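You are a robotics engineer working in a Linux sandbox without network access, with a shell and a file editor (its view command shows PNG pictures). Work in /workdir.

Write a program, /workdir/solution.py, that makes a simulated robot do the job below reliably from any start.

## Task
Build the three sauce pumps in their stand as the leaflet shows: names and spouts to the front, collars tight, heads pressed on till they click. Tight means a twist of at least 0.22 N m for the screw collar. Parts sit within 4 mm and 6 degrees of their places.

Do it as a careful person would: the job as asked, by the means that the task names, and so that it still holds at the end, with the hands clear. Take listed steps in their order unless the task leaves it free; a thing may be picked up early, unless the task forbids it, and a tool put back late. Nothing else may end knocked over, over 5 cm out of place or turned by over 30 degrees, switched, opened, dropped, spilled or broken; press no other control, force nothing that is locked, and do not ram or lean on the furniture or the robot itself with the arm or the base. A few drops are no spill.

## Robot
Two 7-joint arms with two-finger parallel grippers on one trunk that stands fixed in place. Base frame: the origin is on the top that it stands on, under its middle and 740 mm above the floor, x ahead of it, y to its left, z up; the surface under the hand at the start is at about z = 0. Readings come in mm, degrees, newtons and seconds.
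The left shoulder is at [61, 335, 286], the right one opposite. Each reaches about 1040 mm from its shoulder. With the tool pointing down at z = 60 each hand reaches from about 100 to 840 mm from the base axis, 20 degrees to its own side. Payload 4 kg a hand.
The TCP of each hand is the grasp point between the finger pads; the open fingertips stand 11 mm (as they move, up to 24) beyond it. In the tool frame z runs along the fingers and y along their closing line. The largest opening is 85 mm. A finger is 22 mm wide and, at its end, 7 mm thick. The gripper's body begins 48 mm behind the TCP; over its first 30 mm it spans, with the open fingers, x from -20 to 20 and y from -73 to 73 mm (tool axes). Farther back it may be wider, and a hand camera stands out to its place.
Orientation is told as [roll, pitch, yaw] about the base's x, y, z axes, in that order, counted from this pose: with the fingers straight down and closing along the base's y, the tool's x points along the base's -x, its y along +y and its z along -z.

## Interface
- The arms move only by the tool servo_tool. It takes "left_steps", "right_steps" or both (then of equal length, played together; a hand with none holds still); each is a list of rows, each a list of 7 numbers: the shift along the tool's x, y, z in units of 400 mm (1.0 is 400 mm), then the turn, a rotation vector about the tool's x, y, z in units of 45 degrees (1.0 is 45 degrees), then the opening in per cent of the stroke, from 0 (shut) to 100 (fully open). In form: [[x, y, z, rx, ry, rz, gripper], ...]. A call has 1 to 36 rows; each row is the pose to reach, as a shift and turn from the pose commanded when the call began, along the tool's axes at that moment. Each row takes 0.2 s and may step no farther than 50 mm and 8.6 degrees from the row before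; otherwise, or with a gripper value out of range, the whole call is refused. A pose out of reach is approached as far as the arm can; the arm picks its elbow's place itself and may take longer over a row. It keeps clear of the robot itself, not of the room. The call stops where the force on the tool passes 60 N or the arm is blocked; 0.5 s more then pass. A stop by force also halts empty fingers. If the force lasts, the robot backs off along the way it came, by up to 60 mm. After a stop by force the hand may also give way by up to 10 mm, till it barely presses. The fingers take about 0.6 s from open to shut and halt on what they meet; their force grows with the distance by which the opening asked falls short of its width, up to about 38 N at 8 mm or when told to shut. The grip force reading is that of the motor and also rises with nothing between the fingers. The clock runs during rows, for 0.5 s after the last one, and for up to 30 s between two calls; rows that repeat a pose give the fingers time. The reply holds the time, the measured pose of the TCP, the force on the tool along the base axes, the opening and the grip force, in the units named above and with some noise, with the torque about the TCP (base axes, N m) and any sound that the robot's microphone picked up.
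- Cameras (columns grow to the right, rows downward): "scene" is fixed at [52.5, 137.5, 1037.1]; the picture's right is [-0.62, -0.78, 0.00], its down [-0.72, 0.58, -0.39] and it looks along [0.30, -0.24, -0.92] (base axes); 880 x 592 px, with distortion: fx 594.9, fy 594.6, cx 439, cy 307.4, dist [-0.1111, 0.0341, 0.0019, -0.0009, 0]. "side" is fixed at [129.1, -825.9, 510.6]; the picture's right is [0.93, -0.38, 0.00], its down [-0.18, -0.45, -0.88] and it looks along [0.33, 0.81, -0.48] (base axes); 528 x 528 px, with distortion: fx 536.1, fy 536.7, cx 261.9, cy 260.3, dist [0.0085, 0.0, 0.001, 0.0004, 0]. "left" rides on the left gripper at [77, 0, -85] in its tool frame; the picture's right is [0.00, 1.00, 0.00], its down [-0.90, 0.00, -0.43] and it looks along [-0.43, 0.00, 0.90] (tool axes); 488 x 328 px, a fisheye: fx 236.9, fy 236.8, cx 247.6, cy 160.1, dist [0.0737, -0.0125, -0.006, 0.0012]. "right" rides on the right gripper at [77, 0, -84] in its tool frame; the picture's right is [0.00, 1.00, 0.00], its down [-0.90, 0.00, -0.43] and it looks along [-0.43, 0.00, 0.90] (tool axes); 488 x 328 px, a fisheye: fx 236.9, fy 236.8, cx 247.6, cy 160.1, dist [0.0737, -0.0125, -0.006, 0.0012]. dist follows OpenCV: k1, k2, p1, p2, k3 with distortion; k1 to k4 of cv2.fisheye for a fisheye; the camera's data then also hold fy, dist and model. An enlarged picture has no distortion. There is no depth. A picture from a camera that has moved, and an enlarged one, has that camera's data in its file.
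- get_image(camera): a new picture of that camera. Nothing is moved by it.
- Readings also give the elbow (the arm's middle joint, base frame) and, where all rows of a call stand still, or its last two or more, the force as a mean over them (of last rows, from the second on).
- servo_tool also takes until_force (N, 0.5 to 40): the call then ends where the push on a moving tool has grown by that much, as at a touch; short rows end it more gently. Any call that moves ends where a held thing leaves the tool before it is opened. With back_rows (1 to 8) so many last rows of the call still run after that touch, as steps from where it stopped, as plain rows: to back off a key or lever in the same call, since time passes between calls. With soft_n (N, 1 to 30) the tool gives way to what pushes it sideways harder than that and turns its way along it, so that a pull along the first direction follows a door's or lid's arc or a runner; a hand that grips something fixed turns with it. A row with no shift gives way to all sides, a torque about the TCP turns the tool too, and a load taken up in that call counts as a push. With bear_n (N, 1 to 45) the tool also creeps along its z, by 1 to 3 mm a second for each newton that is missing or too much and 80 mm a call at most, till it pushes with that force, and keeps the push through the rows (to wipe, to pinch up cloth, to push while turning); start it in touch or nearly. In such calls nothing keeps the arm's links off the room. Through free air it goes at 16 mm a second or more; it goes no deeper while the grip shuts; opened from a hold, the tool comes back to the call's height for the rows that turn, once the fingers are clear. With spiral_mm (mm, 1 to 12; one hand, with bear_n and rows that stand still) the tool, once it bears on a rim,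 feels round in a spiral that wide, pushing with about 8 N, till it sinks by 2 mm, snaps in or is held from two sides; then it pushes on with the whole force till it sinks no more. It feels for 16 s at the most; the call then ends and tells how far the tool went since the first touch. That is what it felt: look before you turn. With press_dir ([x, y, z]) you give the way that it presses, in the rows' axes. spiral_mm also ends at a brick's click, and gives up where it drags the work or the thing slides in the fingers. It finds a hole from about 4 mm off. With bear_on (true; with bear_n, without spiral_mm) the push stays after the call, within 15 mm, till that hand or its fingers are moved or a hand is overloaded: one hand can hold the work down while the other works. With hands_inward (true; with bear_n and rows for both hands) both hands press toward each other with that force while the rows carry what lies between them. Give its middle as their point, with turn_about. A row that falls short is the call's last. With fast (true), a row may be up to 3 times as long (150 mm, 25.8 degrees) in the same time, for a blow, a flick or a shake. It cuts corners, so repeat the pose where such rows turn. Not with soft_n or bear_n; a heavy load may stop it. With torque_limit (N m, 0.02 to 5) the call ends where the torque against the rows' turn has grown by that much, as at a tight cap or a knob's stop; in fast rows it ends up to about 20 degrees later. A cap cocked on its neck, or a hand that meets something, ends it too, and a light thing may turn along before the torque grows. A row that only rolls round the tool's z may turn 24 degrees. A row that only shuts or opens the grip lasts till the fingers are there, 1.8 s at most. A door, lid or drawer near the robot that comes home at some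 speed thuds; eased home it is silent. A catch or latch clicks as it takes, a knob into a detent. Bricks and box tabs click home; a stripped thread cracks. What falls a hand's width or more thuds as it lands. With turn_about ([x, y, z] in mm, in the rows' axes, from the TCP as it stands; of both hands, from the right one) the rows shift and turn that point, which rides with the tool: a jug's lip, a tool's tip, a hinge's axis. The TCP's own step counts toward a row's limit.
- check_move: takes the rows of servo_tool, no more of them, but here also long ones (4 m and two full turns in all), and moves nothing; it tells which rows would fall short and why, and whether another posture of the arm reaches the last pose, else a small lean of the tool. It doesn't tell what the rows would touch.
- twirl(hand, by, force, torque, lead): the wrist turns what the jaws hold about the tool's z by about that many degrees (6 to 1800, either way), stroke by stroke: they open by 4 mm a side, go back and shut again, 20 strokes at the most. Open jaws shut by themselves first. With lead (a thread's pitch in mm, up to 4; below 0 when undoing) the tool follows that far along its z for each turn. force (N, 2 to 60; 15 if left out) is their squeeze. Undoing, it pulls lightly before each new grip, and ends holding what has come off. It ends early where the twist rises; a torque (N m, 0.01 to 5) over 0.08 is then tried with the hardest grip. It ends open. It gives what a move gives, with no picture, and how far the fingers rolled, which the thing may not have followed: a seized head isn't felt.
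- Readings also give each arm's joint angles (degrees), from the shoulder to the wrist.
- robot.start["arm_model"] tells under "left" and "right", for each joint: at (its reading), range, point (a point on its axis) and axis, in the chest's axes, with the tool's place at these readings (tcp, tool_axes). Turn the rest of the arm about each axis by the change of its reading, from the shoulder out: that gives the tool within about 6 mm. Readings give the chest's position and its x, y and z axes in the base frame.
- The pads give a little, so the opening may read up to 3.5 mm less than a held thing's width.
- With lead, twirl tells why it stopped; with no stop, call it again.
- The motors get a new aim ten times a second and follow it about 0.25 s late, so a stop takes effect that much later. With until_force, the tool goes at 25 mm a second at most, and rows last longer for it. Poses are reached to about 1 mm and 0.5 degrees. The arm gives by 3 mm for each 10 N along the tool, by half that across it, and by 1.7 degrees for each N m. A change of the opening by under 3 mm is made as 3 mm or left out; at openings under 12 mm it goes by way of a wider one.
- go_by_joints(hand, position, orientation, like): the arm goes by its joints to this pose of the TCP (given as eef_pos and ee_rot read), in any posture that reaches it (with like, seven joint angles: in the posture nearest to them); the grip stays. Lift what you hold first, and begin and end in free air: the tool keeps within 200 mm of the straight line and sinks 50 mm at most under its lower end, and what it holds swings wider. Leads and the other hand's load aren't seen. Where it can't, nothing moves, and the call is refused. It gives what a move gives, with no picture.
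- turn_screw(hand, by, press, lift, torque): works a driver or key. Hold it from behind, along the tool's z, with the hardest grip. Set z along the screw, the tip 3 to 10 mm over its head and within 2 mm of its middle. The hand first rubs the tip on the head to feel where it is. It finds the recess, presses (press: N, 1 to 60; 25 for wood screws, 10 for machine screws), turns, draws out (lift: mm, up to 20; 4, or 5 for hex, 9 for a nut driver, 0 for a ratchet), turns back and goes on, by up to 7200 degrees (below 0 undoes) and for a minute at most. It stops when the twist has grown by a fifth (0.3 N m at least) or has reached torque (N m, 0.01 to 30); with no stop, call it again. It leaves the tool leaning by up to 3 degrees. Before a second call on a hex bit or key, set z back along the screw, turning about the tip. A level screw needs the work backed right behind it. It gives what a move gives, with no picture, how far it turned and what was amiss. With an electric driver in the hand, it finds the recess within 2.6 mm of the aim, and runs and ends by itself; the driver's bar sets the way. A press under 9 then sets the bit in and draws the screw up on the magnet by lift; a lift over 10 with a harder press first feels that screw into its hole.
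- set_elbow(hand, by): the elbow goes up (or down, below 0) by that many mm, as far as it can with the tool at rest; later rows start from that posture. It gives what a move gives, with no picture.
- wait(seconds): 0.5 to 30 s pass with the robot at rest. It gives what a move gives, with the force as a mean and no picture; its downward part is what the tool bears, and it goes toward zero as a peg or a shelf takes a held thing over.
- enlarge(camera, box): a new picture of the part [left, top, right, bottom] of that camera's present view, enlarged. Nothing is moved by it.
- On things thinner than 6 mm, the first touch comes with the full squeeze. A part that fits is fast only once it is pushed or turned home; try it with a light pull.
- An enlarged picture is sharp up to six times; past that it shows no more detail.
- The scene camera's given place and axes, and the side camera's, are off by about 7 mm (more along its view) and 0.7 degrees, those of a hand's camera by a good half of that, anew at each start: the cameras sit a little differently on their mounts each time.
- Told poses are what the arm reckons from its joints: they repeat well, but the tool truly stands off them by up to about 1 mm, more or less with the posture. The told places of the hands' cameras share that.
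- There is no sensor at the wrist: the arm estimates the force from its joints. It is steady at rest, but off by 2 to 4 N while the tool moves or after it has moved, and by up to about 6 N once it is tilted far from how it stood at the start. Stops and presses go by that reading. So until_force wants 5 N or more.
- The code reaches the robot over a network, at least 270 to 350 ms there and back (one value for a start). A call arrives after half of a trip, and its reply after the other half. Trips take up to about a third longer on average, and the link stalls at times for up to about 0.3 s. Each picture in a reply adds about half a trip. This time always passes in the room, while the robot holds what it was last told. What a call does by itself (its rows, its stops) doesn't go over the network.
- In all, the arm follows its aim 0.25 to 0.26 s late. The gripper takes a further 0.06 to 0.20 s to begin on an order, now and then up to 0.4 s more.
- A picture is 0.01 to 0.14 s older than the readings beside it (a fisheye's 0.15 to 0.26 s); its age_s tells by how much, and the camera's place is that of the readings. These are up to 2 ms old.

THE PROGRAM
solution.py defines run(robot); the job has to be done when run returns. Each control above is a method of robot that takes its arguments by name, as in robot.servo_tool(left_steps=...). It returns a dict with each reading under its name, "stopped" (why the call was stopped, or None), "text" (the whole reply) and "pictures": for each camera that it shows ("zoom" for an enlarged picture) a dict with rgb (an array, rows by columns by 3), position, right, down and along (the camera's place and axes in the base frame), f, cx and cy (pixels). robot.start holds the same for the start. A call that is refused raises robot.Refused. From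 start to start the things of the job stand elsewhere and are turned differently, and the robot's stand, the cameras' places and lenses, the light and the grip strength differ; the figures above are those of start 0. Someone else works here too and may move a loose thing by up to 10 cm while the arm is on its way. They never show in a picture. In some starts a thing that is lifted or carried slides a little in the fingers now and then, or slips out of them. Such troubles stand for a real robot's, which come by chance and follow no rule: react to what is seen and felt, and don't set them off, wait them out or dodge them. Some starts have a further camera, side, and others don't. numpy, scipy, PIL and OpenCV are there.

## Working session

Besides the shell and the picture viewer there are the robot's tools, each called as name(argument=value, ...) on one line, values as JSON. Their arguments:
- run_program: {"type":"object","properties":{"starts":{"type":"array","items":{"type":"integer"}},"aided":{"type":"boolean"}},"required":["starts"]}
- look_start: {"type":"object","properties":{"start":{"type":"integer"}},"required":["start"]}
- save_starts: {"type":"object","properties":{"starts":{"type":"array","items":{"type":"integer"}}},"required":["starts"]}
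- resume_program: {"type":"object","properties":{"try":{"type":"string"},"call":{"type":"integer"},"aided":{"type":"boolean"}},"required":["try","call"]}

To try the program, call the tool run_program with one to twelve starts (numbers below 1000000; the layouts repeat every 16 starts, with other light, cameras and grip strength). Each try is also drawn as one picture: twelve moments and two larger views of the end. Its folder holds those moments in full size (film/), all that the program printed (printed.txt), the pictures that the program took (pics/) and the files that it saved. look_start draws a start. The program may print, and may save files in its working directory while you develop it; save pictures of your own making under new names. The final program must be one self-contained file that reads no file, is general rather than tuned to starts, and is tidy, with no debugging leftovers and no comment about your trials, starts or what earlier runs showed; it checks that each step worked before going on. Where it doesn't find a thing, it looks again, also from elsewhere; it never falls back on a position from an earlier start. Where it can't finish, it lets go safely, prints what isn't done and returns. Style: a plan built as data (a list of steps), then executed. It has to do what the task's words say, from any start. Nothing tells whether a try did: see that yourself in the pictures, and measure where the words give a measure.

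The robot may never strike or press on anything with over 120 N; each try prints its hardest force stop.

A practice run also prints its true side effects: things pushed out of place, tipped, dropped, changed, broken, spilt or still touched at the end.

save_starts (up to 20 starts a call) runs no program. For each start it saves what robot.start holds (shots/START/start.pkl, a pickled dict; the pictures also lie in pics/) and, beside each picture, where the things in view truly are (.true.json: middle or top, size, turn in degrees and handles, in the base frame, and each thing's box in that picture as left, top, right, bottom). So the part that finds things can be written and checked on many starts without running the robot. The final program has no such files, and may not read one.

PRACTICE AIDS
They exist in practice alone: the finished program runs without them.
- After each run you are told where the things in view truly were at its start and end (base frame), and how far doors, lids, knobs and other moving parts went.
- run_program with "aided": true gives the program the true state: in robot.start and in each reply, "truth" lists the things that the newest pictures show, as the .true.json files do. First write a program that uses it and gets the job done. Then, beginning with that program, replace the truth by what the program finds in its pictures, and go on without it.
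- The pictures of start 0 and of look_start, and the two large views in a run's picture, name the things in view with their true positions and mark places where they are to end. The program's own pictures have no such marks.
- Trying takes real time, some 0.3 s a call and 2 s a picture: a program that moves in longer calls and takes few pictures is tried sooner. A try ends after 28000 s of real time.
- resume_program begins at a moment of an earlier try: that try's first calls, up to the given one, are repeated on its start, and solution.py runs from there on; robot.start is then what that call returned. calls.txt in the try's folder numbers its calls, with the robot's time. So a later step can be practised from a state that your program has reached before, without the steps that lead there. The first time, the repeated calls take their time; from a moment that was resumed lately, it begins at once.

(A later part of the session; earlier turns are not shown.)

```bash
cd /workdir; cat dev/src/a_geom.py dev/src/b_model.py dev/src/c_see.py
```

```text
"""Builds the three sauce pumps in their stand, as the leaflet shows.

The hand cameras survey the table and fit edge models of the parts to what they see. The
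job is a list of steps, one for each part; a step looks again at its part and its place,
picks an arm and a grasp, sets the part in and checks the result by touch and by sight.
Lengths are in mm, angles in degrees, and poses are 4 x 4 matrices in the base frame.
"""
import itertools
from contextlib import suppress
from dataclasses import dataclass, replace
from functools import lru_cache

import cv2
import numpy as np
from scipy import fft, ndimage
from scipy.spatial.transform import Rotation

inv = np.linalg.inv
norm = np.linalg.norm


# ------------------------------------------------------------------------------ geometry

def frame(x=0.0, y=0.0, z=0.0, yaw=0.0, pitch=0.0, roll=0.0):
    (cy, cp, cr), (sy, sp, sr) = (f(np.radians([yaw, pitch, roll])) for f in (np.cos, np.sin))
    return np.array([[cy * cp, cy * sp * sr - sy * cr, cy * sp * cr + sy * sr, x],
                     [sy * cp, sy * sp * sr + cy * cr, sy * sp * cr - cy * sr, y],
                     [-sp, cp * sr, cp * cr, z],
                     [0.0, 0.0, 0.0, 1.0]])


def twist(motion):
    """The pose made of a shift and a rotation vector."""
    pose = frame(*motion[:3])
    pose[:3, :3] = cv2.Rodrigues(np.radians(np.array(motion[3:], float)))[0]
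    return pose


def motion_of(pose):
    return np.r_[pose[:3, 3], Rotation.from_matrix(pose[:3, :3]).as_rotvec(degrees=True)]


def moved(pose, points):
    return points @ pose[:3, :3].T + pose[:3, 3]


def raised(pose, height):
    return frame(z=height) @ pose


def yaw_of(pose):
    return np.degrees(np.arctan2(pose[1, 0], pose[0, 0]))


def lean_of(pose):
    return np.degrees(np.arccos(np.clip(pose[2, 2], -1, 1)))


def wrap(angle):
    return (angle + 180) % 360 - 180


def unit(vectors):
    return vectors / np.maximum(norm(vectors, axis=-1, keepdims=True), 1e-9)


DOWN = frame(pitch=180)


# ---------------------------------------------------------------------------- part models

@dataclass(frozen=True)
class Solid:
    """An upright box with rounded corners, or a cylinder.

    A hollow one is only a rim at z1. A well is sunk into its top: two half widths and the floor's height.
    """
    half_x: float
    half_y: float
    z0: float
    z1: float
    corner: float = 0.0
    fillet: float = 0.0
    place: tuple = ()
    hollow: bool = False
    drawn: bool = True
    well: tuple = ()

    @lru_cache(None)
    def pose(self):
        return frame(*self.place)

    def in_well(self, points):
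        return (np.abs(points[:, :2]) < self.well[:2]).all(1) & (points[:, 2] > self.well[2])

    @lru_cache(None)
    def outline(self, step):
        """Points round the cross-section and their outward normals."""
        core = np.array([self.half_x - self.corner, self.half_y - self.corner, 0])
        points, normals = [], []
        for quarter in range(4):
            axes = frame(yaw=90 * quarter)[:3, :3]
            out, along = np.abs(axes.T @ core)[:2]
            count, arc = round(2 * along / step), round(1.57 * self.corner / min(step, 1.5))
            for s in (np.arange(count) + 0.5) / max(count, 1):
                points.append(axes @ [out + self.corner, along * (2 * s - 1), 0])
                normals.append(axes[:, 0])
            for s in (np.arange(arc) + 0.5) / max(arc, 1) * np.pi / 2:
                normals.append(axes @ [np.cos(s), np.sin(s), 0])
                points.append(axes @ [out, along, 0] + self.corner * normals[-1])
        return np.array(points), np.array(normals)

    def edges(self, eye, step):
        """Points and tangents of the edges that face an eye, both in the part's frame."""
        eye = moved(inv(self.pose()), eye)
        outline, normals = self.outline(step)
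        up = np.sign(self.z1 - self.z0)
        points, tangents = [], []
        for z, sign in ((self.z1, up),) if self.hollow else ((self.z1, up), (self.z0, -up)):
            core = outline - self.fillet * normals + [0, 0, z - sign * self.fillet]
            side, cap = ((eye - core) * normals).sum(1), (eye[2] - core[:, 2]) * sign
            seen = cap > 0 if self.hollow else (side * cap < 0) | ((cap > 0) & (self.fillet < 1.3))
            side, cap = np.where(side * cap < 0, np.abs([side, cap]), 1.0)
            bulge = unit(cap[:, None] * normals + side[:, None] * [0, 0, sign])
            points.append((core + self.fillet * bulge)[seen])
            tangents.append(np.cross([0, 0, 1], normals[seen]))
        heights = np.arange(self.z0 + self.fillet + 1, self.z1 - self.fillet - 1, step)
        for signs in () if self.hollow else itertools.product((1, -1), (1, -1), (0,)):
            core = np.multiply(signs, [self.half_x - self.corner, self.half_y - self.corner, 0])
            across = unit(np.cross([0, 0, 1], eye - core))
            if across[0] * across[1] * signs[0] * signs[1] > 0:
                points.append(core + self.corner * np.abs(across) * signs + np.outer(heights, [0, 0, 1]))
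                tangents.append(np.tile([0.0, 0, 1], (len(heights), 1)))
        return moved(self.pose(), np.vstack(points)), np.vstack(tangents) @ self.pose()[:3, :3].T

    def hides(self, points, eye):
        """Which points, in the part's frame, have this solid between them and the eye."""
        local, centre = inv(self.pose()), [0, 0, (self.z0 + self.z1) / 2]
        start = moved(local, points) - centre
        ray = (eye - points) @ local[:3, :3].T + 1e-9
        shrink = 0.3 + 0.4 * self.fillet
        half = np.array([self.half_x, self.half_y, (self.z1 - self.z0) / 2]) - shrink
        radius = np.hypot(self.half_x - self.corner, self.half_y - self.corner) + self.corner - shrink
        one, two = (-half - start) / ray, (half - start) / ray
        length = (ray[:, :2] ** 2).sum(1)
        middle = -(start[:, :2] * ray[:, :2]).sum(1) / length
        chord = np.sqrt(np.maximum(middle ** 2 - ((start[:, :2] ** 2).sum(1) - radius ** 2) / length, 0))
        enter = np.maximum(np.minimum(one, two).max(1), middle - chord).clip(0)
        leave = np.minimum(np.maximum(one, two).min(1), middle + chord).clip(None, 1)
        if self.well:
            first, last = (self.in_well(centre + start + share[:, None] * ray) for share in (enter, leave))
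            return (enter < leave) & ~(first & last)
        return enter < leave

    @lru_cache(None)
    def cloud(self, step):
        """Points all over the surface, in the part's frame."""
        spread = lambda low, high: np.linspace(low, high, int((high - low) / step) + 2)
        xs, ys = spread(-self.half_x, self.half_x), spread(-self.half_y, self.half_y)
        grid = np.stack(np.meshgrid(xs, ys, spread(self.z0, self.z1), indexing="ij"), -1)
        shell = np.ones(grid.shape[:3], bool)
        shell[1:-1, 1:-1, 1:-1] = False
        points = grid[shell]
        core = np.array([self.half_x, self.half_y]) - self.corner
        inner = np.clip(points[:, :2], -core, core)
        outer = points[:, :2] - inner
        points[:, :2] = inner + unit(outer) * np.minimum(norm(outer, axis=1), self.corner)[:, None]
        if self.well:
            points[self.in_well(points), 2] = self.well[2]
        return moved(self.pose(), points)


def rod(radius, z0, z1, **options):
    return Solid(radius, radius, z0, z1, radius, **options)


def rim(radius, z, **options):
    return rod(radius, z - 1, z, hollow=True, **options)


def sheet(low, high, half_width, **options):
    """A rectangle on the leaflet, measured up its slope."""
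    x, _, z = moved(frame(z=6, pitch=60.5), np.array([-(low + high) / 2, 0, 0]))
    return Solid((high - low) / 2, half_width, -2, 0, place=(x, 0, z, 0, 60.5), **options)


def gripper(width):
    """The hand, in the tool frame, with its fingers this far apart."""
    tip = fingertip(width)
    solids = [Solid(36, 44, -150, -72, 25), Solid(14, 14, -100, -70, place=(77, 0)),
              Solid(25, 16, -125, -92, place=(55, 0)), rod(48, -320, -150),
              Solid(25, 30, -190, -145, place=(65, 0)), Solid(20, 40, -80, -48)]
    for sign in (1, -1):
        span = lambda half_x, y0, y1, z0, z1: Solid(half_x, (y1 - y0) / 2, z0, z1,
                                                    place=(0, sign * (y0 + y1) / 2))
        knuckle = 64 + width / 9
        solids += [span(11, width / 2, width / 2 + 7, tip - 8, tip),
                   span(11, width / 2, width / 2 + 14, tip - 38, tip - 8),
                   span(20, width / 2 + 2, width / 2 + 14, tip - 58, tip - 38),
                   span(14, width / 2 + 14, width / 2 + 31, tip - 58, tip - 42),
                   span(20, 10, max(40, width / 2 + 14), -85, tip - 58),
                   span(14, 10, (width / 2 + 31 + knuckle) / 2, tip - 70, tip - 58),
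                   span(14, 10, knuckle, -85, tip - 70)]
    return tuple(solids)


def fingertip(width):
    """How far the fingertips stand beyond the TCP."""
    return np.sqrt(57.5 ** 2 - (width / 2 - 5.5) ** 2) - 33


PITCH, COLUMN = 88.0, 100.7
POCKET_X, POCKET_FLOOR = -26.3, 8.0
RECESS_X, RECESS_FLOOR = 39.3, 6.0
LEDGES = (RECESS_FLOOR, 13.0, 26.0)  # the levels of the stand

SHAPES = {
    "stand": (Solid(39.5, 135, 0, 26, place=(-26.5, 0)),
              Solid(26.5, 135, 0, 13, place=(39.5, 0), well=(20.5, 126.5, RECESS_FLOOR)),
              Solid(20.5, 126.5, RECESS_FLOOR, 13, place=(RECESS_X, 0), hollow=True),
              *(Solid(29.3, 29.3, POCKET_FLOOR, 26, place=(POCKET_X, y), hollow=True)
                for y in (-PITCH, 0, PITCH))),
    "crock": (Solid(28, 28, 0, 62, 4, 4), rod(18.75, 60, 78, fillet=0.5), rim(16, 78)),
    "barrel": (rod(4, 0, 33), rod(11, 38, 59), rod(14.75, 63, 68, drawn=False), rod(18.2, 68, 70.2),
               rod(10.1, 70.2, 88.7), rim(9.2, 90), rim(7.5, 90), rim(6.45, 88.7)),
    "collar": (rod(23.6, 0, 15.5), rim(22.1, 17), rim(11.25, 17), rod(20.3, 14, 0, hollow=True)),
    "plunger": (rod(6, 0, 42.1), rod(4, 42.1, 49), rim(3, 50)),
    "head": (rod(13, 0, 17), rim(11.5, 19.2), rod(3.75, 13, 52.9, place=(0, 0, 14.05, 0, 90.6)),
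             rod(3.75, 0, 9.7, place=(52.9, 0, 12.5, 0, 140))),
    "pan": (Solid(18, 124, 0, 17, 4, 1.5), Solid(19, 125, 16.5, 18, 4), Solid(17, 123, 2, 18, 2, hollow=True)),
    "plunger rack": (Solid(16, 95, 0, 18),),
    "barrel rack": (Solid(23, 95, 0, 74), *(rim(16, 74, place=(0, y)) for y in (-66, 0, 66))),
    "leaflet": (sheet(0, 300, 210), sheet(8, 270, 201.5, hollow=True), sheet(94, 182, 201.5, hollow=True),
                sheet(94, 270, COLUMN, hollow=True)),
}
SHAPES["full rack"] = SHAPES["plunger rack"] + tuple(
    rod(radius, z0, z1, place=(0, y)) for y in (-66, 0, 66) for radius, z0, z1 in ((6, 18, 47), (4, 47, 55)))
SYMMETRY = {"stand": 360, "crock": 90, "barrel": 0, "collar": 0, "plunger": 0, "head": 360, "pan": 180,
            "plunger rack": 180, "full rack": 180, "barrel rack": 180}
ROUND = [kind for kind, period in SYMMETRY.items() if not period]


@dataclass(eq=False)
class Part:
    """A thing on the table. Its frame has z up its axis and x toward its front.

    Its score is 0 while it is lost; misses are the poses at which it was looked for in vain.
    """
    kind: str
    pose: np.ndarray
    score: float = 0.0
    name: str = ""
    tone: tuple = (0.0, -0.25, 0.35)
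    misses: tuple = ()

    @property
    def solids(self):
        return SHAPES[self.kind]

    def cloud(self, step):
        return moved(self.pose, cloud_of(self.solids, step))

    def share_in(self, other):
        """The share of this part's surface that lies within another part."""
        if other.kind == self.kind and norm((other.pose - self.pose)[:3, 3]) < 8:
            return 1.0
        points = moved(inv(other.pose), self.cloud(6))
        return np.any([solid.hides(points, points + 0.01) for solid in other.solids if not solid.hollow],
                      axis=0).mean()


@lru_cache(64)
def cloud_of(solids, step):
    return np.vstack([solid.cloud(step) for solid in solids if not solid.hollow])


# -------------------------------------------------------------------------------- seeing

FLAT, UPRIGHT, FREE = (0, 1, 5), (0, 1, 2, 5), (0, 1, 2, 3, 4, 5)


class View:
    """An undistorted picture, with the hand that took it. mount corrects the told camera pose.

    Its tones are the logarithms of brightness, redness and blueness, packed as whole numbers.
    """

    STEPS = np.float32(4096)

    def __init__(self, picture, mount, tool, width):
        self.told, self.mount = np.eye(4), mount
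        self.told[:3] = np.array([picture[key] for key in ("right", "down", "along", "position")]).T
        self.f, self.centre = picture["f"], np.array([picture["cx"], picture["cy"]])
        self.tool, self.width = tool, width
        self.hand = [moved(tool, solid.cloud(100)) for solid in gripper(round(width))[5:]]
        self.mask, self.masked_for = None, 0
        self.size = np.array(picture["rgb"].shape[1::-1])
        light = np.log(np.sqrt(cv2.GaussianBlur(np.float32(picture["rgb"]) ** 2, (0, 0), 0.8)) + 30)
        tones = light @ np.float32([[0.33, 2, 0], [0.34, -2, -2], [0.33, 0, 2]])
        slopes = [cv2.Sobel(tones, -1, dx, 1 - dx, scale=1 / 8) for dx in (1, 0)]
        self.noise = float(np.median(norm(np.dstack(slopes), axis=2))) + 0.002
        self.packed = np.int16(tones * self.STEPS)

    @property
    def pose(self):
        return self.told @ self.mount

    def project(self, points):
        local = moved(inv(self.pose), points)
        return local[..., :2] / np.maximum(local[..., 2:], 1) * self.f + self.centre

    def sample(self, image, pixels):
        pixels = np.float32(pixels).reshape(len(pixels), -1, 2)
        return cv2.remap(image, pixels, None, cv2.INTER_LINEAR, borderMode=cv2.BORDER_REPLICATE)

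    def tones(self, pixels):
        return self.sample(self.packed, pixels) / self.STEPS

    def shows(self, points, parts=()):
        """Which points lie in the picture and behind neither the hand nor one of the parts."""
        pixels = self.project(points)
        seen = ((pixels > 3) & (pixels < self.size - 4)).all(1)
        eye = self.pose[:3, 3]
        if seen.any():
            x, y, z = moved(inv(self.tool), points[seen]).T
            between_pads = (np.abs(y) < self.width / 2 + 0.5) & (x > -0.9 * z - 45)
            seen[seen] = between_pads | (self.sample(self.clear(), pixels[seen])[:, 0] > 0)
        for part in parts:
            local = inv(part.pose)
            for solid in part.solids:
                if seen.any() and not solid.hollow:
                    seen[seen] = ~solid.hides(moved(local, points[seen]), moved(local, eye))
        return seen

    def clear(self):
        """A mask of the picture without the hand."""
        if np.abs(self.mount - self.masked_for).max() > 0.5:
            self.mask, self.masked_for = np.ones(self.size[::-1], np.uint8), self.mount.copy()
            for corners in self.hand:
                hull = cv2.convexHull(np.int32(self.project(corners)))
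                cv2.fillConvexPoly(self.mask, hull, 0)
                cv2.polylines(self.mask, [hull], True, 0, int(self.f / 50) + 1)
        return self.mask

    def edges(self, part, parts, step):
        """The part's visible edge points, their picture normals, and pixels per mm of shift."""
        eye = moved(inv(part.pose), self.pose[:3, 3])
        found = [solid.edges(eye, step) for solid in part.solids if solid.drawn]
        points = moved(part.pose, np.vstack([points for points, _ in found]))
        tangents = np.vstack([tangents for _, tangents in found]) @ part.pose[:3, :3].T
        seen = self.shows(points, {part, *parts})
        points, tangents = points[seen], tangents[seen]
        pixels = self.project(points)
        normals = unit(self.project(points + 0.1 * tangents) - pixels)[:, ::-1] * [1, -1]
        gains = ((self.project(points[:, None] + 0.1 * np.eye(3)) - pixels[:, None])
                 * normals[:, None]).sum(2) * 10
        return points, pixels, normals, gains

    def match(self, pixels, normals, reach):
        """For each edge point, the offset to the best picture edge within reach, and its merit."""
        steps = np.linspace(-1, 1, 25)
        line = pixels[:, None] + (steps[:, None] * (normals * reach[:, None])[:, None])
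        forth, aside = 0.8 * normals[:, None], 0.8 * normals[:, None, ::-1] * [1, -1]
        a, b, c, d = (self.tones(line + i * forth + j * aside) for i in (1, -1) for j in (1, -1))
        across, along = norm(a + b - c - d, axis=2) / 3.2, norm(a - b + c - d, axis=2) / 3.2
        merit = across ** 2 / (across ** 2 + 6 * along ** 2 + (2 * self.noise) ** 2)
        linear = across * np.exp(0.6 * (a + b + c + d)[..., 0])
        before, here, after = linear[:, :-2], linear[:, 1:-1], linear[:, 2:]
        peaks = (here > before) & (here >= after)
        best = np.argmax(peaks * (merit * across ** 0.3 * np.exp(-1.5 * steps ** 2))[:, 1:-1], axis=1)
        pick = np.arange(len(best)), best
        fraction = 0.5 * (before - after)[pick] / np.minimum((before - 2 * here + after)[pick], -1e-9)
        return ((steps[best + 1] + np.clip(fraction, -0.5, 0.5) / 12) * reach,
                (peaks * merit[:, 1:-1])[pick])


def fit(parts, views, others=(), reaches=(4, 2.5, 1.5, 1, 1), freedom=FLAT, axes=None, mount=None):
    """Moves parts (and a camera's mount, if given) till their edges lie on the pictures' edges.

    The parts move in the given degrees of freedom of `axes`, or else of a level frame at
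    their middle. Each part's score is the share of its visible edges that the pictures show.
    """
    count = 6 * len(parts) + 6
    for reach in reaches:
        free = [6 * i + j for i in range(len(parts)) for j in freedom]
        if mount is not None:
            free += range(count - 6, count if reach < 5 else count - 3)
        normal, pull = np.eye(count) * 0.3, np.zeros(count)
        pivots = [frame(*part.cloud(100).mean(0)) if axes is None else axes for part in parts]
        for i, (part, pivot) in enumerate(zip(parts, pivots)):
            met = total = 0.0
            for view in views:
                points, pixels, normals, gains = view.edges(part, [*parts, *others], step_for(part))
                if len(points) < 8:
                    continue
                scale = norm(gains, axis=1)
                span = np.maximum(reach * scale, 2.5)
                offsets, merit = view.match(pixels, normals, span)
                rows = np.zeros((len(points), count))
                rows[:, 6 * i:6 * i + 6] = leverage(pivot, points, gains)
                if view.mount is mount:
                    rows[:, -6:] = -leverage(view.pose, points, gains)
                weights = merit / (1 + (offsets / (0.35 * span)) ** 2) / (1 + (0.3 * scale) ** 2)
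                normal += (rows.T * weights) @ rows
                pull += (rows.T * weights) @ offsets
                met += (scale * merit * np.exp(-(offsets / (1.2 + 0.5 * scale)) ** 2)).sum()
                total += scale.sum()
            part.score = met / (total + 10)
        change = np.zeros(count)
        change[free] = np.linalg.solve(normal[np.ix_(free, free)], pull[free])
        for i, (part, pivot) in enumerate(zip(parts, pivots)):
            pose = pivot @ twist(change[6 * i:6 * i + 6]) @ inv(pivot) @ part.pose
            part.pose = pose @ frame(yaw=-yaw_of(inv(part.pose) @ pose)) if part.kind in ROUND else pose
        if mount is not None:
            mount[:] = mount @ twist(change[-6:])


def leverage(pivot, points, gains):
    """Pixels that edge points move for each mm and degree of motion in a pivot's axes."""
    turns = np.radians(np.cross(points - pivot[:3, 3], gains))
    return np.hstack([gains @ pivot[:3, :3], turns @ pivot[:3, :3]])


def step_for(part):
    return float(np.clip(round(max(solid.half_y for solid in part.solids) / 14), 1, 6))


def best_fit(part, views, others, starts, allowed=bool, **options):
    """A copy of the part, fitted from the best of several starting poses. One that isn't allowed scores 0."""
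    copies = [replace(part, pose=start) for start in starts]
    for copy in copies:
        fit([copy], views, [other for other in others if other is not part], **options)
        copy.score *= allowed(copy)
    return max(copies, key=lambda copy: copy.score)


def near(pose, spread):
    return [frame(x, y) @ pose for x, y in spread * np.array([[0, 0], [1, 0], [-1, 0], [0, 1], [0, -1]])]


def tilted(pose):
    return [pose @ frame(z=40) @ twist([0, 0, 0, *turn[:2, 3], 0]) @ frame(z=-40) for turn in near(frame(), 7)]


def all_near(pose, spread, step=1.2):
    return [frame(x, y) @ pose for x, y in itertools.product(np.arange(-spread, spread + 0.1, step), repeat=2)]


def calibrate(mount, parts, views):
    """Finds how a camera truly sits on its hand, from views of the same parts all round."""
    results = []
    for shift in np.vstack([np.zeros(3), np.diag([5, 5, 8]), np.diag([-5, -5, -8])]):
        mount[:], copies = frame(*shift), [replace(part) for part in parts]
        fit(copies, views, reaches=(16, 12, 12, 8, 8, 6, 4, 3, 2, 1.5, 1, 1), mount=mount)
        results.append((sum(copy.score for copy in copies), mount.copy(), copies))
    _, mount[:], copies = max(results, key=lambda result: result[0])
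    for part, copy in zip(parts, copies):
        part.pose = copy.pose if copy.score > 0.4 else part.pose
```

```bash
cd /workdir; cat dev/src/c_seek.py dev/src/c_sfind.py dev/src/e_room.py
```

```text
class Sweep:
    """Edge directions in level planes over a square of the table, merged from several views."""

    def __init__(self, views, centre, half, cell):
        self.views, self.cell, self.planes = views, cell, {}
        self.corner, self.size = np.asarray(centre[:2]) - half, cv2.getOptimalDFTSize(int(2 * half / cell))

    def plane(self, z):
        """The spectrum of the edge directions at one height, as complex numbers of double angle."""
        if z not in self.planes:
            total, weights = np.zeros((self.size,) * 2, np.complex64), np.zeros((self.size,) * 2, np.float32)
            grid = np.array([[self.cell, 0, self.corner[0]], [0, self.cell, self.corner[1]], [0, 0, z], [0, 0, 1]])
            for view in self.views:
                warp = np.c_[np.diag([view.f, view.f, 0])[:, :2], [*view.centre, 1]] @ inv(view.pose)[:3] @ grid
                level = lambda image, size: cv2.warpPerspective(
                    image, warp, size, flags=cv2.INTER_LINEAR | cv2.WARP_INVERSE_MAP)
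                depth = np.float32(warp[2, 2] + warp[2, 0] * np.arange(self.size)
                                   + warp[2, 1] * np.arange(self.size)[:, None])
                valid = cv2.erode(level(view.clear(), depth.shape), None, iterations=2) * (depth > 40) * (depth < 900)
                x, y, width, height = cv2.boundingRect(valid)
                if min(width, height) < 5:
                    continue
                cut = np.s_[y:y + height, x:x + width]
                pixels = view.f * self.cell / np.maximum(depth[cut], 40)
                blur = float(np.median(pixels)) / 2
                tones = cv2.GaussianBlur(view.packed, (0, 0), blur) if blur > 0.8 else view.packed
                tones = level(tones, (x + width, y + height))[cut] / View.STEPS
                slope = cv2.Sobel(tones, -1, 1, 0, scale=1 / 8) + 1j * cv2.Sobel(tones, -1, 0, 1, scale=1 / 8)
                energy = (np.abs(slope) ** 2).sum(2)
                weight = valid[cut] * np.minimum(pixels, 1.5) ** 2
                total[cut] += weight * (slope ** 2).sum(2) / (
                    (energy + cv2.dilate(energy, None)) / 2 + 9 * view.noise ** 2 * np.minimum(pixels, 2) ** 2)
                weights[cut] += weight
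            self.planes[z] = fft.fft2(total / (weights + 0.1))
        return self.planes[z]

    def search(self, kind, rest, count):
        """The likeliest poses of a part that lies as `rest` does, anywhere and at any yaw."""
        eye, model = moved(inv(rest), np.array([1, 2, 3000.0])), Part(kind, rest)
        found = [solid.edges(eye, self.cell) for solid in model.solids if solid.drawn]
        points, tangents = (np.vstack(column) for column in zip(*found))
        seen = ~np.any([solid.hides(points, eye) for solid in model.solids if not solid.hollow], axis=0)
        points, tangents = moved(rest, points[seen]), tangents[seen] @ rest[:3, :3].T
        spots, lines = points @ [1, 1j, 0] / self.cell, -(tangents @ [1, 1j, 0]) ** 2
        levels = np.rint(points[:, 2] / 3).astype(int) * 3
        period = SYMMETRY[kind] if abs(rest[2, 2]) > 0.99 else 360
        yaws = np.linspace(0, period, int(np.radians(period) * np.abs(spots).max() / 2.5) + 1, endpoint=False)
        best, best_yaw = np.full((self.size,) * 2, -1.0), np.zeros((self.size,) * 2)
        for yaw in yaws:
            turn, spectrum = np.exp(1j * np.radians(yaw)), 0
            for z in np.unique(levels):
                stencil, at = np.zeros((self.size,) * 2, np.complex64), spots[levels == z] * turn
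                cells = tuple(np.rint([at.imag, at.real]).astype(int) % self.size)
                np.add.at(stencil, cells, lines[levels == z] * turn ** 2)
                spectrum = spectrum + self.plane(z) * fft.fft2(stencil).conj()
            score = fft.ifft2(spectrum).real / len(points)
            best_yaw[score > best], best = yaw, np.maximum(best, score)
        rows, columns = np.nonzero(best == cv2.dilate(best, None, iterations=int(10 / self.cell)))
        order = np.argsort(-best[rows, columns])[:count]
        return [Part(kind, frame(*(self.corner + self.cell * np.array([column, row])), yaw=best_yaw[row, column])
                     @ rest, best[row, column]) for row, column in zip(rows[order], columns[order])]


def tint(part, views, parts=()):
    """A part's median brightness, redness and blueness, less those of the table round it."""
    surface = part.cloud(3 * step_for(part))
    middle = surface.mean(0) * [1, 1, 0]
    spokes = surface * [1, 1, 0] - middle
    ground = middle + spokes + 25 * unit(spokes)
    tints, weights = [], []
    for view in views:
        own, around_it = (points[view.shows(points, {part, *parts})] for points in (surface, ground))
        if min(len(own), len(around_it)) > 5:
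            tones = [np.median(view.tones(view.project(points))[:, 0], axis=0)
                     for points in (own, around_it)]
            tints.append(tones[0] - tones[1])
            weights.append(len(own) * view.f / norm(view.pose[:3, 3] - middle))
    return np.average(tints, axis=0, weights=weights) if tints else np.zeros(3)


@dataclass(frozen=True)
class Stock:
    """How many of a kind the kit has, and what tells one from the things round it."""
    count: int
    cell: float
    score: float
    light: tuple = (-9, 9)


STOCK = {"pan": Stock(1, 3, 0.3, (-9, -0.15)), "crock": Stock(3, 1.5, 0.3), "barrel rack": Stock(1, 3, 0.35),
         "full rack": Stock(1, 3, 0.28), "collar": Stock(3, 1.5, 0.36, (-9, -0.2)),
         "barrel": Stock(3, 1.5, 0.34, (-0.35, 9)), "head": Stock(3, 1.5, 0.34, (-9, -0.2)),
         "plunger": Stock(3, 1.0, 0.34, (-0.35, 9))}
SAUCES = {"steak": (-0.47, 0.1, -0.05), "chili": (-0.4, 0.63, 0.05), "mustard": (-0.15, 0.05, -0.65)}
RACKED, NAME_BAND = 5.0, (28, 54)


def find(kind, sweep, known, rests=(frame(),)):
    """Parts of a kind that a sweep shows and that aren't known yet, the clearest first."""
    stock, found = STOCK[kind], []
    leaflets = [part for part in known if part.kind == "leaflet"]
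    candidates = [best_fit(part, sweep.views, [other for other in known if part.share_in(other) == 0],
                           look_alikes(part), reaches=(4, 2, 2))
                  for rest in rests for part in sweep.search(kind, rest, stock.count + 5)]
    for part in sorted(candidates, key=lambda part: -part.score):
        part.tone = tint(part, sweep.views, known)
        if is_likely(part, [*known, *found]) and not any(lies_behind(part, leaflet) for leaflet in leaflets):
            part.name = min(SAUCES, key=lambda sauce: norm(part.tone - SAUCES[sauce])) if kind == "crock" else kind
            found.append(part)
    return found


def is_faint(part):
    """Whether a part is hard to make out: a lying plunger mirrors the table."""
    return part.kind == "plunger" and lean_of(part.pose) > 60


def look_alikes(part):
    """A part's pose and those it may be mistaken for: a lying plunger's length is all one, but for its stem."""
    if not is_faint(part):
        return [part.pose]
    return [part.pose @ frame(z=shift) @ flip for shift in (0, 8, -8) for flip in (frame(), frame(z=50, roll=180))]


def is_likely(part, known):
    """Whether a fitted part is clear enough, as light as its kind, and in a place of its own."""
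    stock = STOCK[part.kind]
    return (part.score > stock.score and stock.light[0] < part.tone[0] < stock.light[1]
            and all(part.share_in(other) + other.share_in(part) < 0.3 for other in known))


def find_at(part, views, known, poses):
    """Copies of a part that the views show at or near some poses."""
    copies = [best_fit(part, views, known, near(pose, 4), freedom=UPRIGHT) for pose in poses]
    return [copy for copy in copies if copy.score > 0.5 and is_likely(replace(copy, tone=tint(copy, views, known)), [])]


def likeness(part, tones):
    """How like a part some tones are, counted from the usual one. A black part takes its hue from what it lies on."""
    if STOCK[part.kind].light[1] < 0:
        return np.clip(-2 * tones[:, 0] - 0.6, 0, 1)
    return np.exp(-(norm((tones - part.tone) * [0.6, 1, 1], axis=1) / 0.3) ** 2)


def likeness_map(part, views, known, corner, cell):
    """For a block of cells over the table, how well the views agree that a part's tone is there.

    A line of sight doesn't count if it ends on a known thing other than the stand, which is the first of them.
    """
    votes, counts = np.zeros((2, 91, 91, 30))
    for view, level in itertools.product(views, range(votes.shape[2])):
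        spots = corner + cell * np.insert(np.indices(votes.shape[:2]).reshape(2, -1).T, 2, level, axis=1)
        eye = view.pose[:3, 3]
        ends = eye + (spots - eye) * eye[2] / (eye[2] - spots[0, 2])
        seen = view.shows(ends, known[1:]) & view.shows(spots, known[:1])
        if seen.sum() > 300:
            tones = view.tones(view.project(spots))[:, 0]
            votes[..., level] += (seen * likeness(part, tones - np.median(tones[seen], axis=0))).reshape(91, 91)
            counts[..., level] += seen.reshape(91, 91)
    return (votes / (counts + 1)) ** 2


def find_fallen(part, views, known, room):
    """Copies of a part that has come to rest anyhow near where it was: found by its tone, then by its edges."""
    cell, corner = 4.0, np.r_[part.pose[:2, 3] - 180, 2]
    chances = likeness_map(part, views, known, corner, cell)
    blobs = ndimage.gaussian_filter(chances, 2, mode="constant")
    spots = corner + cell * np.argwhere((blobs == ndimage.maximum_filter(blobs, 9)) & (blobs > 0.01))
    spots = sorted(spots[room.fall(spots[:, None]) < 60],
                   key=lambda spot: -blobs[tuple(np.int32((spot - corner) / cell))])
    surface, random, found = cloud_of(part.solids, 6), np.random.default_rng(), []
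    for spot in spots[:3]:
        poses = np.tile(np.eye(4), (4000, 1, 1))
        poses[:, :3, :3] = Rotation.random(len(poses), random).as_matrix()
        poses[:, :3, 3] = random.normal(spot, 8, (len(poses), 3)) - poses[:, :3, :3] @ surface.mean(0)
        clouds = np.array([moved(pose, surface) for pose in poses])
        falls = np.outer(room.fall(clouds), [0, 0, 1])
        poses[:, :3, 3] -= falls
        merit = ndimage.map_coordinates(chances, ((clouds - falls[:, None] - corner) / cell).T, order=1).mean(0)
        found.append(fit_at_rest(part, views, known, poses[np.argsort(-merit)[:40]], room))
    return [copy for copy in found if is_likely(copy, known)]


def find_rolled(part, views, known, room):
    """A copy of a sighted part, fitted as if it lay along the same line, but rolled over or propped up."""
    surface, flatter = part.cloud(6), np.array([1, 1, 0.8])
    x, y, z = unit(np.linalg.eigh(np.cov((surface * flatter).T))[1][:, -1] / flatter)
    line = frame(*surface.mean(0), *np.degrees([np.arctan2(y, x), -np.arcsin(z)]))
    poses = [line @ frame(pitch=pitch, roll=roll) @ inv(line) @ part.pose
             for pitch in (0, 18, -18) for roll in range(0, 360, 30)]
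    starts = [raised(pose, -room.fall(replace(part, pose=pose).cloud(3))) for pose in poses]
    return fit_at_rest(part, views, known, starts, room)


def fit_at_rest(part, views, known, starts, room):
    """A copy of a part, fitted in any attitude in which it rests on something; a round one with its x downward."""
    rough = best_fit(part, views, known, starts, room.bears, freedom=FREE, reaches=(9, 7, 5, 4, 3, 2, 1.5))
    found = best_fit(part, views, known, tilted(rough.pose), room.bears, freedom=FREE, reaches=(6, 4, 2.5, 1.5, 1.5))
    if part.kind in ROUND:
        found.pose = found.pose @ frame(yaw=np.degrees(np.arctan2(-found.pose[2, 1], -found.pose[2, 0])))
    return found


def lies_behind(part, leaflet):
    x, y = (inv(leaflet.pose) @ part.pose)[:2, 3]
    return x < (0 if abs(y) < leaflet.solids[0].half_y else -Room.WALL_DEPTH)


def find_stand(views, centre=(400, -200), half=700):
    """The stand: pale, and bluer than the table all over. Its pockets alone would fit either way round."""
    stands = [Part("stand", found.pose @ flip, name="stand")
              for found in Sweep(views, centre, half, 4).search("stand", frame(), 4)
              for flip in (frame(), frame(2 * POCKET_X, yaw=180))]
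    for stand in stands:
        fit([stand], views, reaches=(8, 5, 3, 2))
    return max(stands, key=lambda stand: stand.score + 0.5 * tint(stand, views)[2])


def find_leaflet(stand, views):
    """The leaflet, which leans back behind the stand. Its panels alone would also fit a column aside."""
    starts = [frame(stand.pose[0, 3] + x, stand.pose[1, 3] + y, yaw=180)
              for x in (80, 105, 130, 155) for y in (-75, -45, -15, 15, 45, 75)]
    leaflet = best_fit(Part("leaflet", None, name="leaflet"), views, [stand], starts, reaches=(20, 12, 7, 4))
    for shifts in ((-COLUMN, 0, COLUMN), (-7, 0, 7)):
        starts = [leaflet.pose @ frame(x, y, yaw=yaw) for x in (-6, 0, 6) for y in shifts for yaw in (-2, 0, 2)]
        leaflet = best_fit(leaflet, views, [stand], starts, reaches=(10, 6, 4, 3, 2))
    return leaflet


def find_kit(stand, views):
    """Everything of the kit that the views show round the stand."""
    kit = [stand, find_leaflet(stand, views)]
    sweeps = {cell: Sweep(views, stand.pose[:2, 3] - [30, 0], 540, cell) for cell in (1.5, 3)}
    for kind, stock in STOCK.items():
        for part in find(kind, sweeps[stock.cell], kit) if kind != "plunger" else ():
            if sum(other.name == part.name for other in kit) < (1 if kind == "crock" else stock.count):
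                kit.append(part)
    for rack in [part for part in kit if part.kind == "full rack"]:
        rack.kind = rack.name = "plunger rack"
        kit += [Part("plunger", rack.pose @ frame(0, y, RACKED), 0.5, "plunger") for y in (-66, 0, 66)]
    return kit


def lettering(face, view, parts):
    """How strongly a crock's face, given as the crock's frame turned to it, shows upright strokes."""
    grid = np.stack(np.meshgrid(28.0, np.arange(-19, 19, 0.4), np.arange(*NAME_BAND, 0.8)), -1)[:, 0]
    points = moved(face, grid)
    if view.shows(points[::4, ::3].reshape(-1, 3), parts).mean() < 0.7:
        return np.nan
    patch = cv2.GaussianBlur(view.tones(view.project(points)), (0, 0), 1.2)
    return float(np.median(np.abs(patch[3:] - patch[:-3]).sum(2).max(1)))


# --------------------------------------------------------------------------- free space

class Room:
    """A map of how high things stand. Ground beyond the kit may hold things of unknown shape."""

    CELL, CORNER, SIZE = 2.0, np.array([-300.0, -1200.0]), (700, 1150)
    MARGINS = (1, 2, 4, 8, 14)
    STRANGE_HEIGHT, LEAFLET_HEIGHT, LEAFLET_DEPTH, WALL_DEPTH = 180.0, 275.0, 140.0, 188.0
    ROBOT = (rod(72, 0, 400, place=(60, 330)), rod(72, 0, 400, place=(60, -330)), Solid(90, 75, 0, 400, 45))

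    def __init__(self, parts, worktop):
        ground = np.stack(np.indices(self.SIZE), -1) * self.CELL + self.CORNER
        height, robot = np.zeros((2, *self.SIZE), np.float32)
        for part in parts:
            points = part.cloud(1.4)
            np.maximum.at(height, self.cells(points), points[:, 2])
        robot[self.cells(cloud_of(self.ROBOT, 5))] = self.ROBOT[0].z1
        robot = cv2.morphologyEx(robot, cv2.MORPH_CLOSE, np.ones((5, 5)))
        self.from_robot = self.distance_to(robot > 0) - self.distance_to(robot == 0)
        leaflet = next((part.pose for part in parts if part.kind == "leaflet"), None)
        if leaflet is None:
            height = np.maximum(height, self.LEAFLET_HEIGHT)
            self.depth = self.beyond = np.zeros(self.SIZE, np.float32)
        else:
            self.depth = (leaflet[:2, 3] - ground) @ leaflet[:2, 0]
            inside = np.zeros(self.SIZE, np.uint8)
            kit = np.vstack([worktop, *(part.cloud(100) for part in parts if part.kind == "stand" or not len(worktop))])
            cv2.fillConvexPoly(inside, cv2.convexHull(np.int32(np.c_[self.cells(kit)][:, ::-1])), 1)
            self.beyond = self.distance_to(inside)
        self.strange = np.where(self.depth > 0, self.LEAFLET_HEIGHT, self.STRANGE_HEIGHT)
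        discs = (cv2.getStructuringElement(cv2.MORPH_ELLIPSE, (m | 1, m | 1)) for m in self.MARGINS)
        wall = np.float32(2000) * (self.depth > self.WALL_DEPTH - self.MARGINS[-1])
        self.heights = [np.maximum(cv2.dilate(height, disc), wall) for disc in discs]
        self.ground = cv2.erode(height, np.ones((5, 5)))

    def distance_to(self, cells):
        return cv2.distanceTransform(np.uint8(cells == 0), cv2.DIST_L2, 3) * self.CELL

    def space(self, spots):
        """How far spots on the table are from the nearest thing, and from unknown ground."""
        return self.distance_to((self.heights[0] > 0) | (self.beyond > 40) | (self.from_robot < 0))[self.cells(spots)]

    def cells(self, points):
        index = np.clip(np.rint((points[..., :2] - self.CORNER) / self.CELL), 0, np.subtract(self.SIZE, 1))
        return index[..., 0].astype(int), index[..., 1].astype(int)

    def gap(self, points):
        """The widest of the margins that all points keep from known things; 0 if they touch."""
        cells = self.cells(points)
        return max([m for m, height in zip(self.MARGINS, self.heights)
                    if (points[..., 2] > height[cells] + 1.5).all() and self.from_robot[cells].min() > 0], default=0)

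    def fall(self, points):
        """How far the points can sink together till one of them rests on something. They may brush a wall."""
        return (points[..., 2] - self.ground[self.cells(points)]).min(axis=-1)

    def bears(self, part):
        return -6 < self.fall(part.cloud(3)) < 9

    def risk(self, points):
        """How far the points reach out over unknown ground, toward the wall or toward the robot."""
        cells = self.cells(points)
        return max((self.beyond[cells] * (points[..., 2] < self.strange[cells])).max(),
                   2 * (self.depth[cells].max() - self.LEAFLET_DEPTH), 2 * (35 - self.from_robot[cells].min()))

    def lift(self, points):
        """How far the points have to be raised to pass well over everything."""
        cells = self.cells(points)
        floor = np.maximum(self.heights[-1][cells], (self.beyond[cells] > 60) * self.strange[cells])
        return (floor + 14 - points[..., 2]).max(axis=-1)


def paths(side, start, goal):
    """Some ways over the table from one tool pose to another, the plainest first."""
    ends = polar(side, start), polar(side, goal)
    span = np.abs(ends[1] - ends[0])
    count = 2 * int(max(np.hypot(span[1], np.radians(span[0]) * max(ends[0][1], ends[1][1])) / 42,
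                        np.hypot(abs((ends[1] - ends[0])[[0, 5]] @ [1, -1]), norm(span[3:5])) / 8) + 1)
    share = np.linspace(0, 1, count + 1)
    midway = np.minimum(1, 4 * np.minimum(share, 1 - share))
    arc = ends[0] + np.outer(share, ends[1] - ends[0])
    chord, tucked, bowed = arc.copy(), arc.copy(), arc.copy()
    x, y = (start[:2, 3] + np.outer(share, (goal - start)[:2, 3]) - SHOULDER[side][:2]).T
    for values, ahead in ((chord, x), (bowed, x + midway * (290 - x))):
        values[:, 0], values[:, 1] = np.degrees(np.arctan2(y, ahead)), np.hypot(ahead, y)
    tucked[:, 1] += midway * (360 - arc[:, 1])
    for turning in (share, np.clip(2 * share - 0.5, 0, 1), np.minimum(2 * share, 1), np.maximum(2 * share - 1, 0)):
        for values in (chord, arc, tucked, bowed):
            values[:, 3:] = ends[0][3:] + np.outer(turning, (ends[1] - ends[0])[3:])
            yield np.array([from_polar(side, row) for row in values])


def route(side, start, goal, room, body, extra, lowest, step):
    """Tool poses from start to goal: up, over as low as is clear, and down. None if there is no way."""
    options = []
    for detour, poses in enumerate(paths(side, start, goal)):
        points = np.array([moved(pose, body) for pose in poses])
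        need = np.maximum(poses[:, 2, 3] + room.lift(points) + extra, lowest)
        apart = np.abs(np.subtract.outer(*[np.arange(len(poses))] * 2))
        need = np.r_[start[2, 3], (need - 30 * np.maximum(apart - 1, 0)).max(1), goal[2, 3]]
        poses[:, 2, 3] = np.minimum(np.maximum.accumulate(need), np.maximum.accumulate(need[::-1])[::-1])[1:-1]
        spare, aloof = ease(side, poses).min(), room.from_robot[room.cells(points)].min(axis=1)
        if spare > min(0, ease(side, start)[0]) - 3 and aloof.min() > min(8, aloof[0], aloof[-1]) - 4:
            steep, squeeze = max(UPPER_ARM_LEAN - posture(side, poses)[:, 1].min(), 0), max(35 - aloof.min(), 0)
            options.append((poses[:, 2, 3].max() + 12 * detour + 3 * squeeze + 5 * steep - 3 * min(spare, 10),
                            detour, poses))
    if not options:
        return None
    corners = [start, *min(options)[2][::2], goal]
    return [pose for a, b in zip(corners, corners[1:]) if norm(motion_of(inv(a) @ b)) > 0.5
            for pose in between(a, b, step, 8.4)]
```

```bash
cd /workdir; cat dev/t104.py; echo ------; cat dev/t105.py; echo ------; cat dev/t90.py; echo -----; cat dev/t96.py; echo ----; cat dev/x7.py; cat dev/mk.sh; cat dev/ed.py
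```

```text
from off import *
def end_contrast(part, views, known):
    total = 0.0
    for view in views:
        points, pixels, normals, gains = view.edges(part, known, 3.0)
        if len(points):
            outward = gains @ part.pose[:3, 1] * np.sign(moved(inv(part.pose), points)[:, 1])
            total += outward @ (view.tones(pixels + 2 * normals) - view.tones(pixels - 2 * normals))[:, 0, 0]
    return total
def prof(pan,W,kit):
    S=np.arange(-30,30.1,1.0); known=[p for p in kit if p is not pan]
    c=np.array([end_contrast(replace(pan,pose=pan.pose@frame(0,s)),W,known) for s in S]); i=np.argmax(c)
    return '%+3.0f (%3.0f, next %3.0f)'%(S[i],c[i],c[np.abs(S-S[i])>5].max())
if __name__=='__main__':
  D=pickle.load(open('pans.pkl','rb'))
  for run,P,M,trouble in D[int(sys.argv[1])::2]:
    line='%s %s'%(run,'T' if trouble else ' ')
    for name,V in (('pick1',P[:1]),('pick2',P),('meas',M)):
        W=[mk(v) for v in V]; kit=mk((P if name!='meas' else M)[-1]).kit; pan=[p for p in kit if p.kind=='pan'][0]; T=pan.pose
        pan.pose=best_fit(pan,W,kit,near(T,3)).pose
        line+=' | %s %s'%(name,prof(pan,W,kit))
    print(line,flush=True)
------
from t100 import *
from t104 import prof
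T=frame(222,-53,0,170); R=stand.pose@frame(RECESS_X,0,6)
for ns,P in (((717,),T),((717,719),T),((736,738),raised(R,3)),((775,777),raised(R,3)),((810,814),raised(R,3)),((840,845),raised(R,3)),((741,743),raised(R,4)),((783,785),raised(R,4)),((817,819),raised(R,4))):
    views=[vs[n] for n in ns]; pan.pose=P; pan.pose=best_fit(pan,views,kit,near(P,3)).pose
    print(ns,(inv(P)@pan.pose)[:3,3].round(),prof(pan,views,kit))
------
"""Planning check for parts that someone has moved by up to 10 cm."""
from off import *
import collections
RUNS=['025_start112','037_start113','025_start114','025_start115','022_start100','022_start101','022_start102','022_start103','037_start104','022_start105','037_start122','022_start107','025_start108','025_start109','025_start110','037_start111']
if not os.path.exists('kits.pkl'):
    pickle.dump([[v for v in load2(r) if not v['tag'].startswith('survey')][0]['kit'] for r in RUNS],open('kits.pkl','wb'))
KITS=pickle.load(open('kits.pkl','rb'))
class FA:
    body=Arm.body
    def __init__(s,side): s.side=side; s.pose=around(side,PARKING[side],420,320); s.load=None; s.width=s.opening=STROKE
    def look(s,*a): return 1
class FJ(Job):
    def __init__(s,layout):
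        s.arms=[FA('left'),FA('right')]; s.kit=[Part(k,T.copy(),0.5,n) for k,n,T in KITS[layout]]
        s.worktop=np.vstack([p.cloud(100) for p in s.kit]); s.parts={}; s.tried=[]; s.acts=[]; s.named=set(); s.fast=set()
    def go(s,arm,goal):
        if route(arm.side,arm.pose,goal,s.room(),arm.body,0,CRUISE,TRAVEL_STEP) is None: raise Blocked('no way')
    def carry(s,part,way): s.acts.append('carry' if part is s.target else 'clear'); part.pose=way.goal
    def take_stock(s,part): return False
    def seek(s,part): part.score=0.5
    def nudge(s,part):
        before,after=s.room(),s.room(part)
        o=[(c,a,b) for arm in s.arms for c,a,b in pushes(arm.side,part,before,after) if c<np.inf]
        if not o: raise Setback('no push')
        _,a,b=min(o,key=lambda o:o[0]); part.pose=frame(*(b-a)[:2,3]*0.88)@part.pose; s.acts.append('nudge')
def case(layout,k,rng,T=None):
    j=FJ(layout)
    for s in PLAN[:k]: j.part_for(s).pose=j.seat(s)
    step=PLAN[k]; part=j.part_for(step); room=j.room(part); j.target=part; home=part.pose
    if T is not None: part.pose=T; return j,step,part
    if part.kind=='plunger' or part.pose[2,3]>4: return None
    for _ in range(40):
        part.pose=frame(yaw=rng.uniform(0,360))@frame(rng.uniform(50,100)); part.pose=frame(*part.pose[:2,3])@home
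        c=part.cloud(6)*[1,1,0]+[0,0,2]
        if room.gap(c)>=8 and c[:,0].min()>20 and not lies_behind(part,j.kit[1]): return j,step,part
def check(j,step,part):
    nv=len(j.close_views(part))
    try:
        way=j.handy_way(part,lambda p:alike(p.kind,j.seat(step))); return nv,'ok',j.acts,way.cost
    except Setback as e: return nv,str(e),j.acts,0
if __name__=='__main__':
    w=int(sys.argv[1]); kinds=sys.argv[2].split(','); n=int(sys.argv[3]); tally=collections.Counter(); bad=[]
    for layout in range(w,16,2):
        for k,s in enumerate(PLAN):
            for i in range(n if s.kind in kinds else 0):
                c=case(layout,k,np.random.default_rng([layout,k,i]))
                if not c: continue
                T=c[2].pose.copy(); nv,res,acts,cost=check(*c)
                tally[s.kind,nv,res,tuple(acts)]+=1
                if nv==0 or res!='ok': print(layout,k,i,s,T[:2,3].round(),round(yaw_of(T)),'views',nv,res,acts,flush=True); bad.append((layout,k,T))
    for k in sorted(tally): print(k,tally[k])
    pickle.dump(bad,open('bad%d.pkl'%w,'wb'))
-----
from t90 import *
w=int(sys.argv[1]); c=collections.Counter()
for layout in range(w,16,2):
    for k,s in enumerate(PLAN):
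        j=FJ(layout)
        for q in PLAN[:k]: j.part_for(q).pose=j.seat(q)
        p=j.target=j.part_for(s); nv,res,acts,cost=check(j,s,p); c[nv,res,tuple(acts)]+=1
        if nv<2 or res!='ok' or acts: print(layout,s,p.pose[:2,3].round(),nv,res,acts,flush=True)
print(c)
----
RNG=np.random.default_rng()
def cycle(job,part,n):
    S=job.stand.pose
    def goals(part):
        out=[]
        for _ in range(12):
            spot=S@frame(RNG.uniform(15,70),RNG.uniform(-120,120),RNG.uniform(90,135))
            out+=[spot@frame(yaw=y) for y in (range(0,360,45) if part.kind in ROUND else (RNG.uniform(-100,100),))]
            if job.ways(part,out): break
        return out
    if part.score==0: job.seek(part)
    way=job.passable(part,job.ways(part,goals(part)))
    if not way: raise Setback('no test way')
    job.pick(part,way); arm=way.arm; job.go(arm,way.goal@arm.grasp)
    step=frame(*(S[:3,:3]@[RNG.uniform(-12,0),RNG.uniform(-20,20),0]))@arm.pose
    arm.load=None; arm.opening=arm.width+4; arm.follow([arm.pose,step]); arm.shift([0,0,30])
    part.pose=way.goal; part.score=0
    print('TEST DROP',n,part.kind,'at',(inv(S)@part.pose)[:3,3].round())
def rescue(job,part):
    job.let_go()
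    if part.score==0: job.seek(part)
    L=inv(job.stand.pose)@part.pose; log('  lies at',moved(inv(job.stand.pose),part.cloud(3).mean(0)),'x',L[:3,0].round(2),'z',L[:3,2].round(2))
    if job.room(part).gap(part.cloud(8)*[1,1,0]+[0,0,2])>=14 and abs(part.cloud(3)[:,2].min())<4: return log('  open table')
    job.carry(part,job.handy_way(part,job.upright_places))
    job.refit(part,job.close_views(part))
def _run(robot):
    job=Job(robot); job.persist('kit',job.survey)
    for s in PLAN[:3]: job.persist(s,job.attempt,s)
    globals()['ATTEMPTS']=3
    parts={k:[p for p in job.kit if p.kind==k] for k in ('head','plunger','collar','barrel')}
    for n,k in enumerate(('plunger','head','collar','head','plunger','barrel','head','plunger')):
        if not parts[k]: continue
        part=parts[k].pop()
        if job.persist('drop %d'%n,cycle,job,part,n):
            print('  RESCUE',n,k,job.persist('rescue %d'%n,rescue,job,part))
    job.persist('end',job.withdraw)
cd /workdir && cat dev/src/*.py "$@" > solution.py && python3 -m py_compile solution.py && wc -l solution.py
class Ed:
    def __init__(s,name): s.p='/workdir/dev/'+(name if name.startswith('log') else 'src/'+name)+'.py'; s.s=open(s.p).read()
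    def __enter__(s): return s
    def __exit__(s,t,*a):
        if t is None: open(s.p,'w').write(s.s)
    def sub(s,a,b):
        assert a in s.s,a
        s.s=s.s.replace(a,b)
    def cut(s,a,b,new):
        i=s.s.index(a); j=s.s.index(b,i) if b else len(s.s); s.s=s.s[:i]+new+s.s[j:]
```

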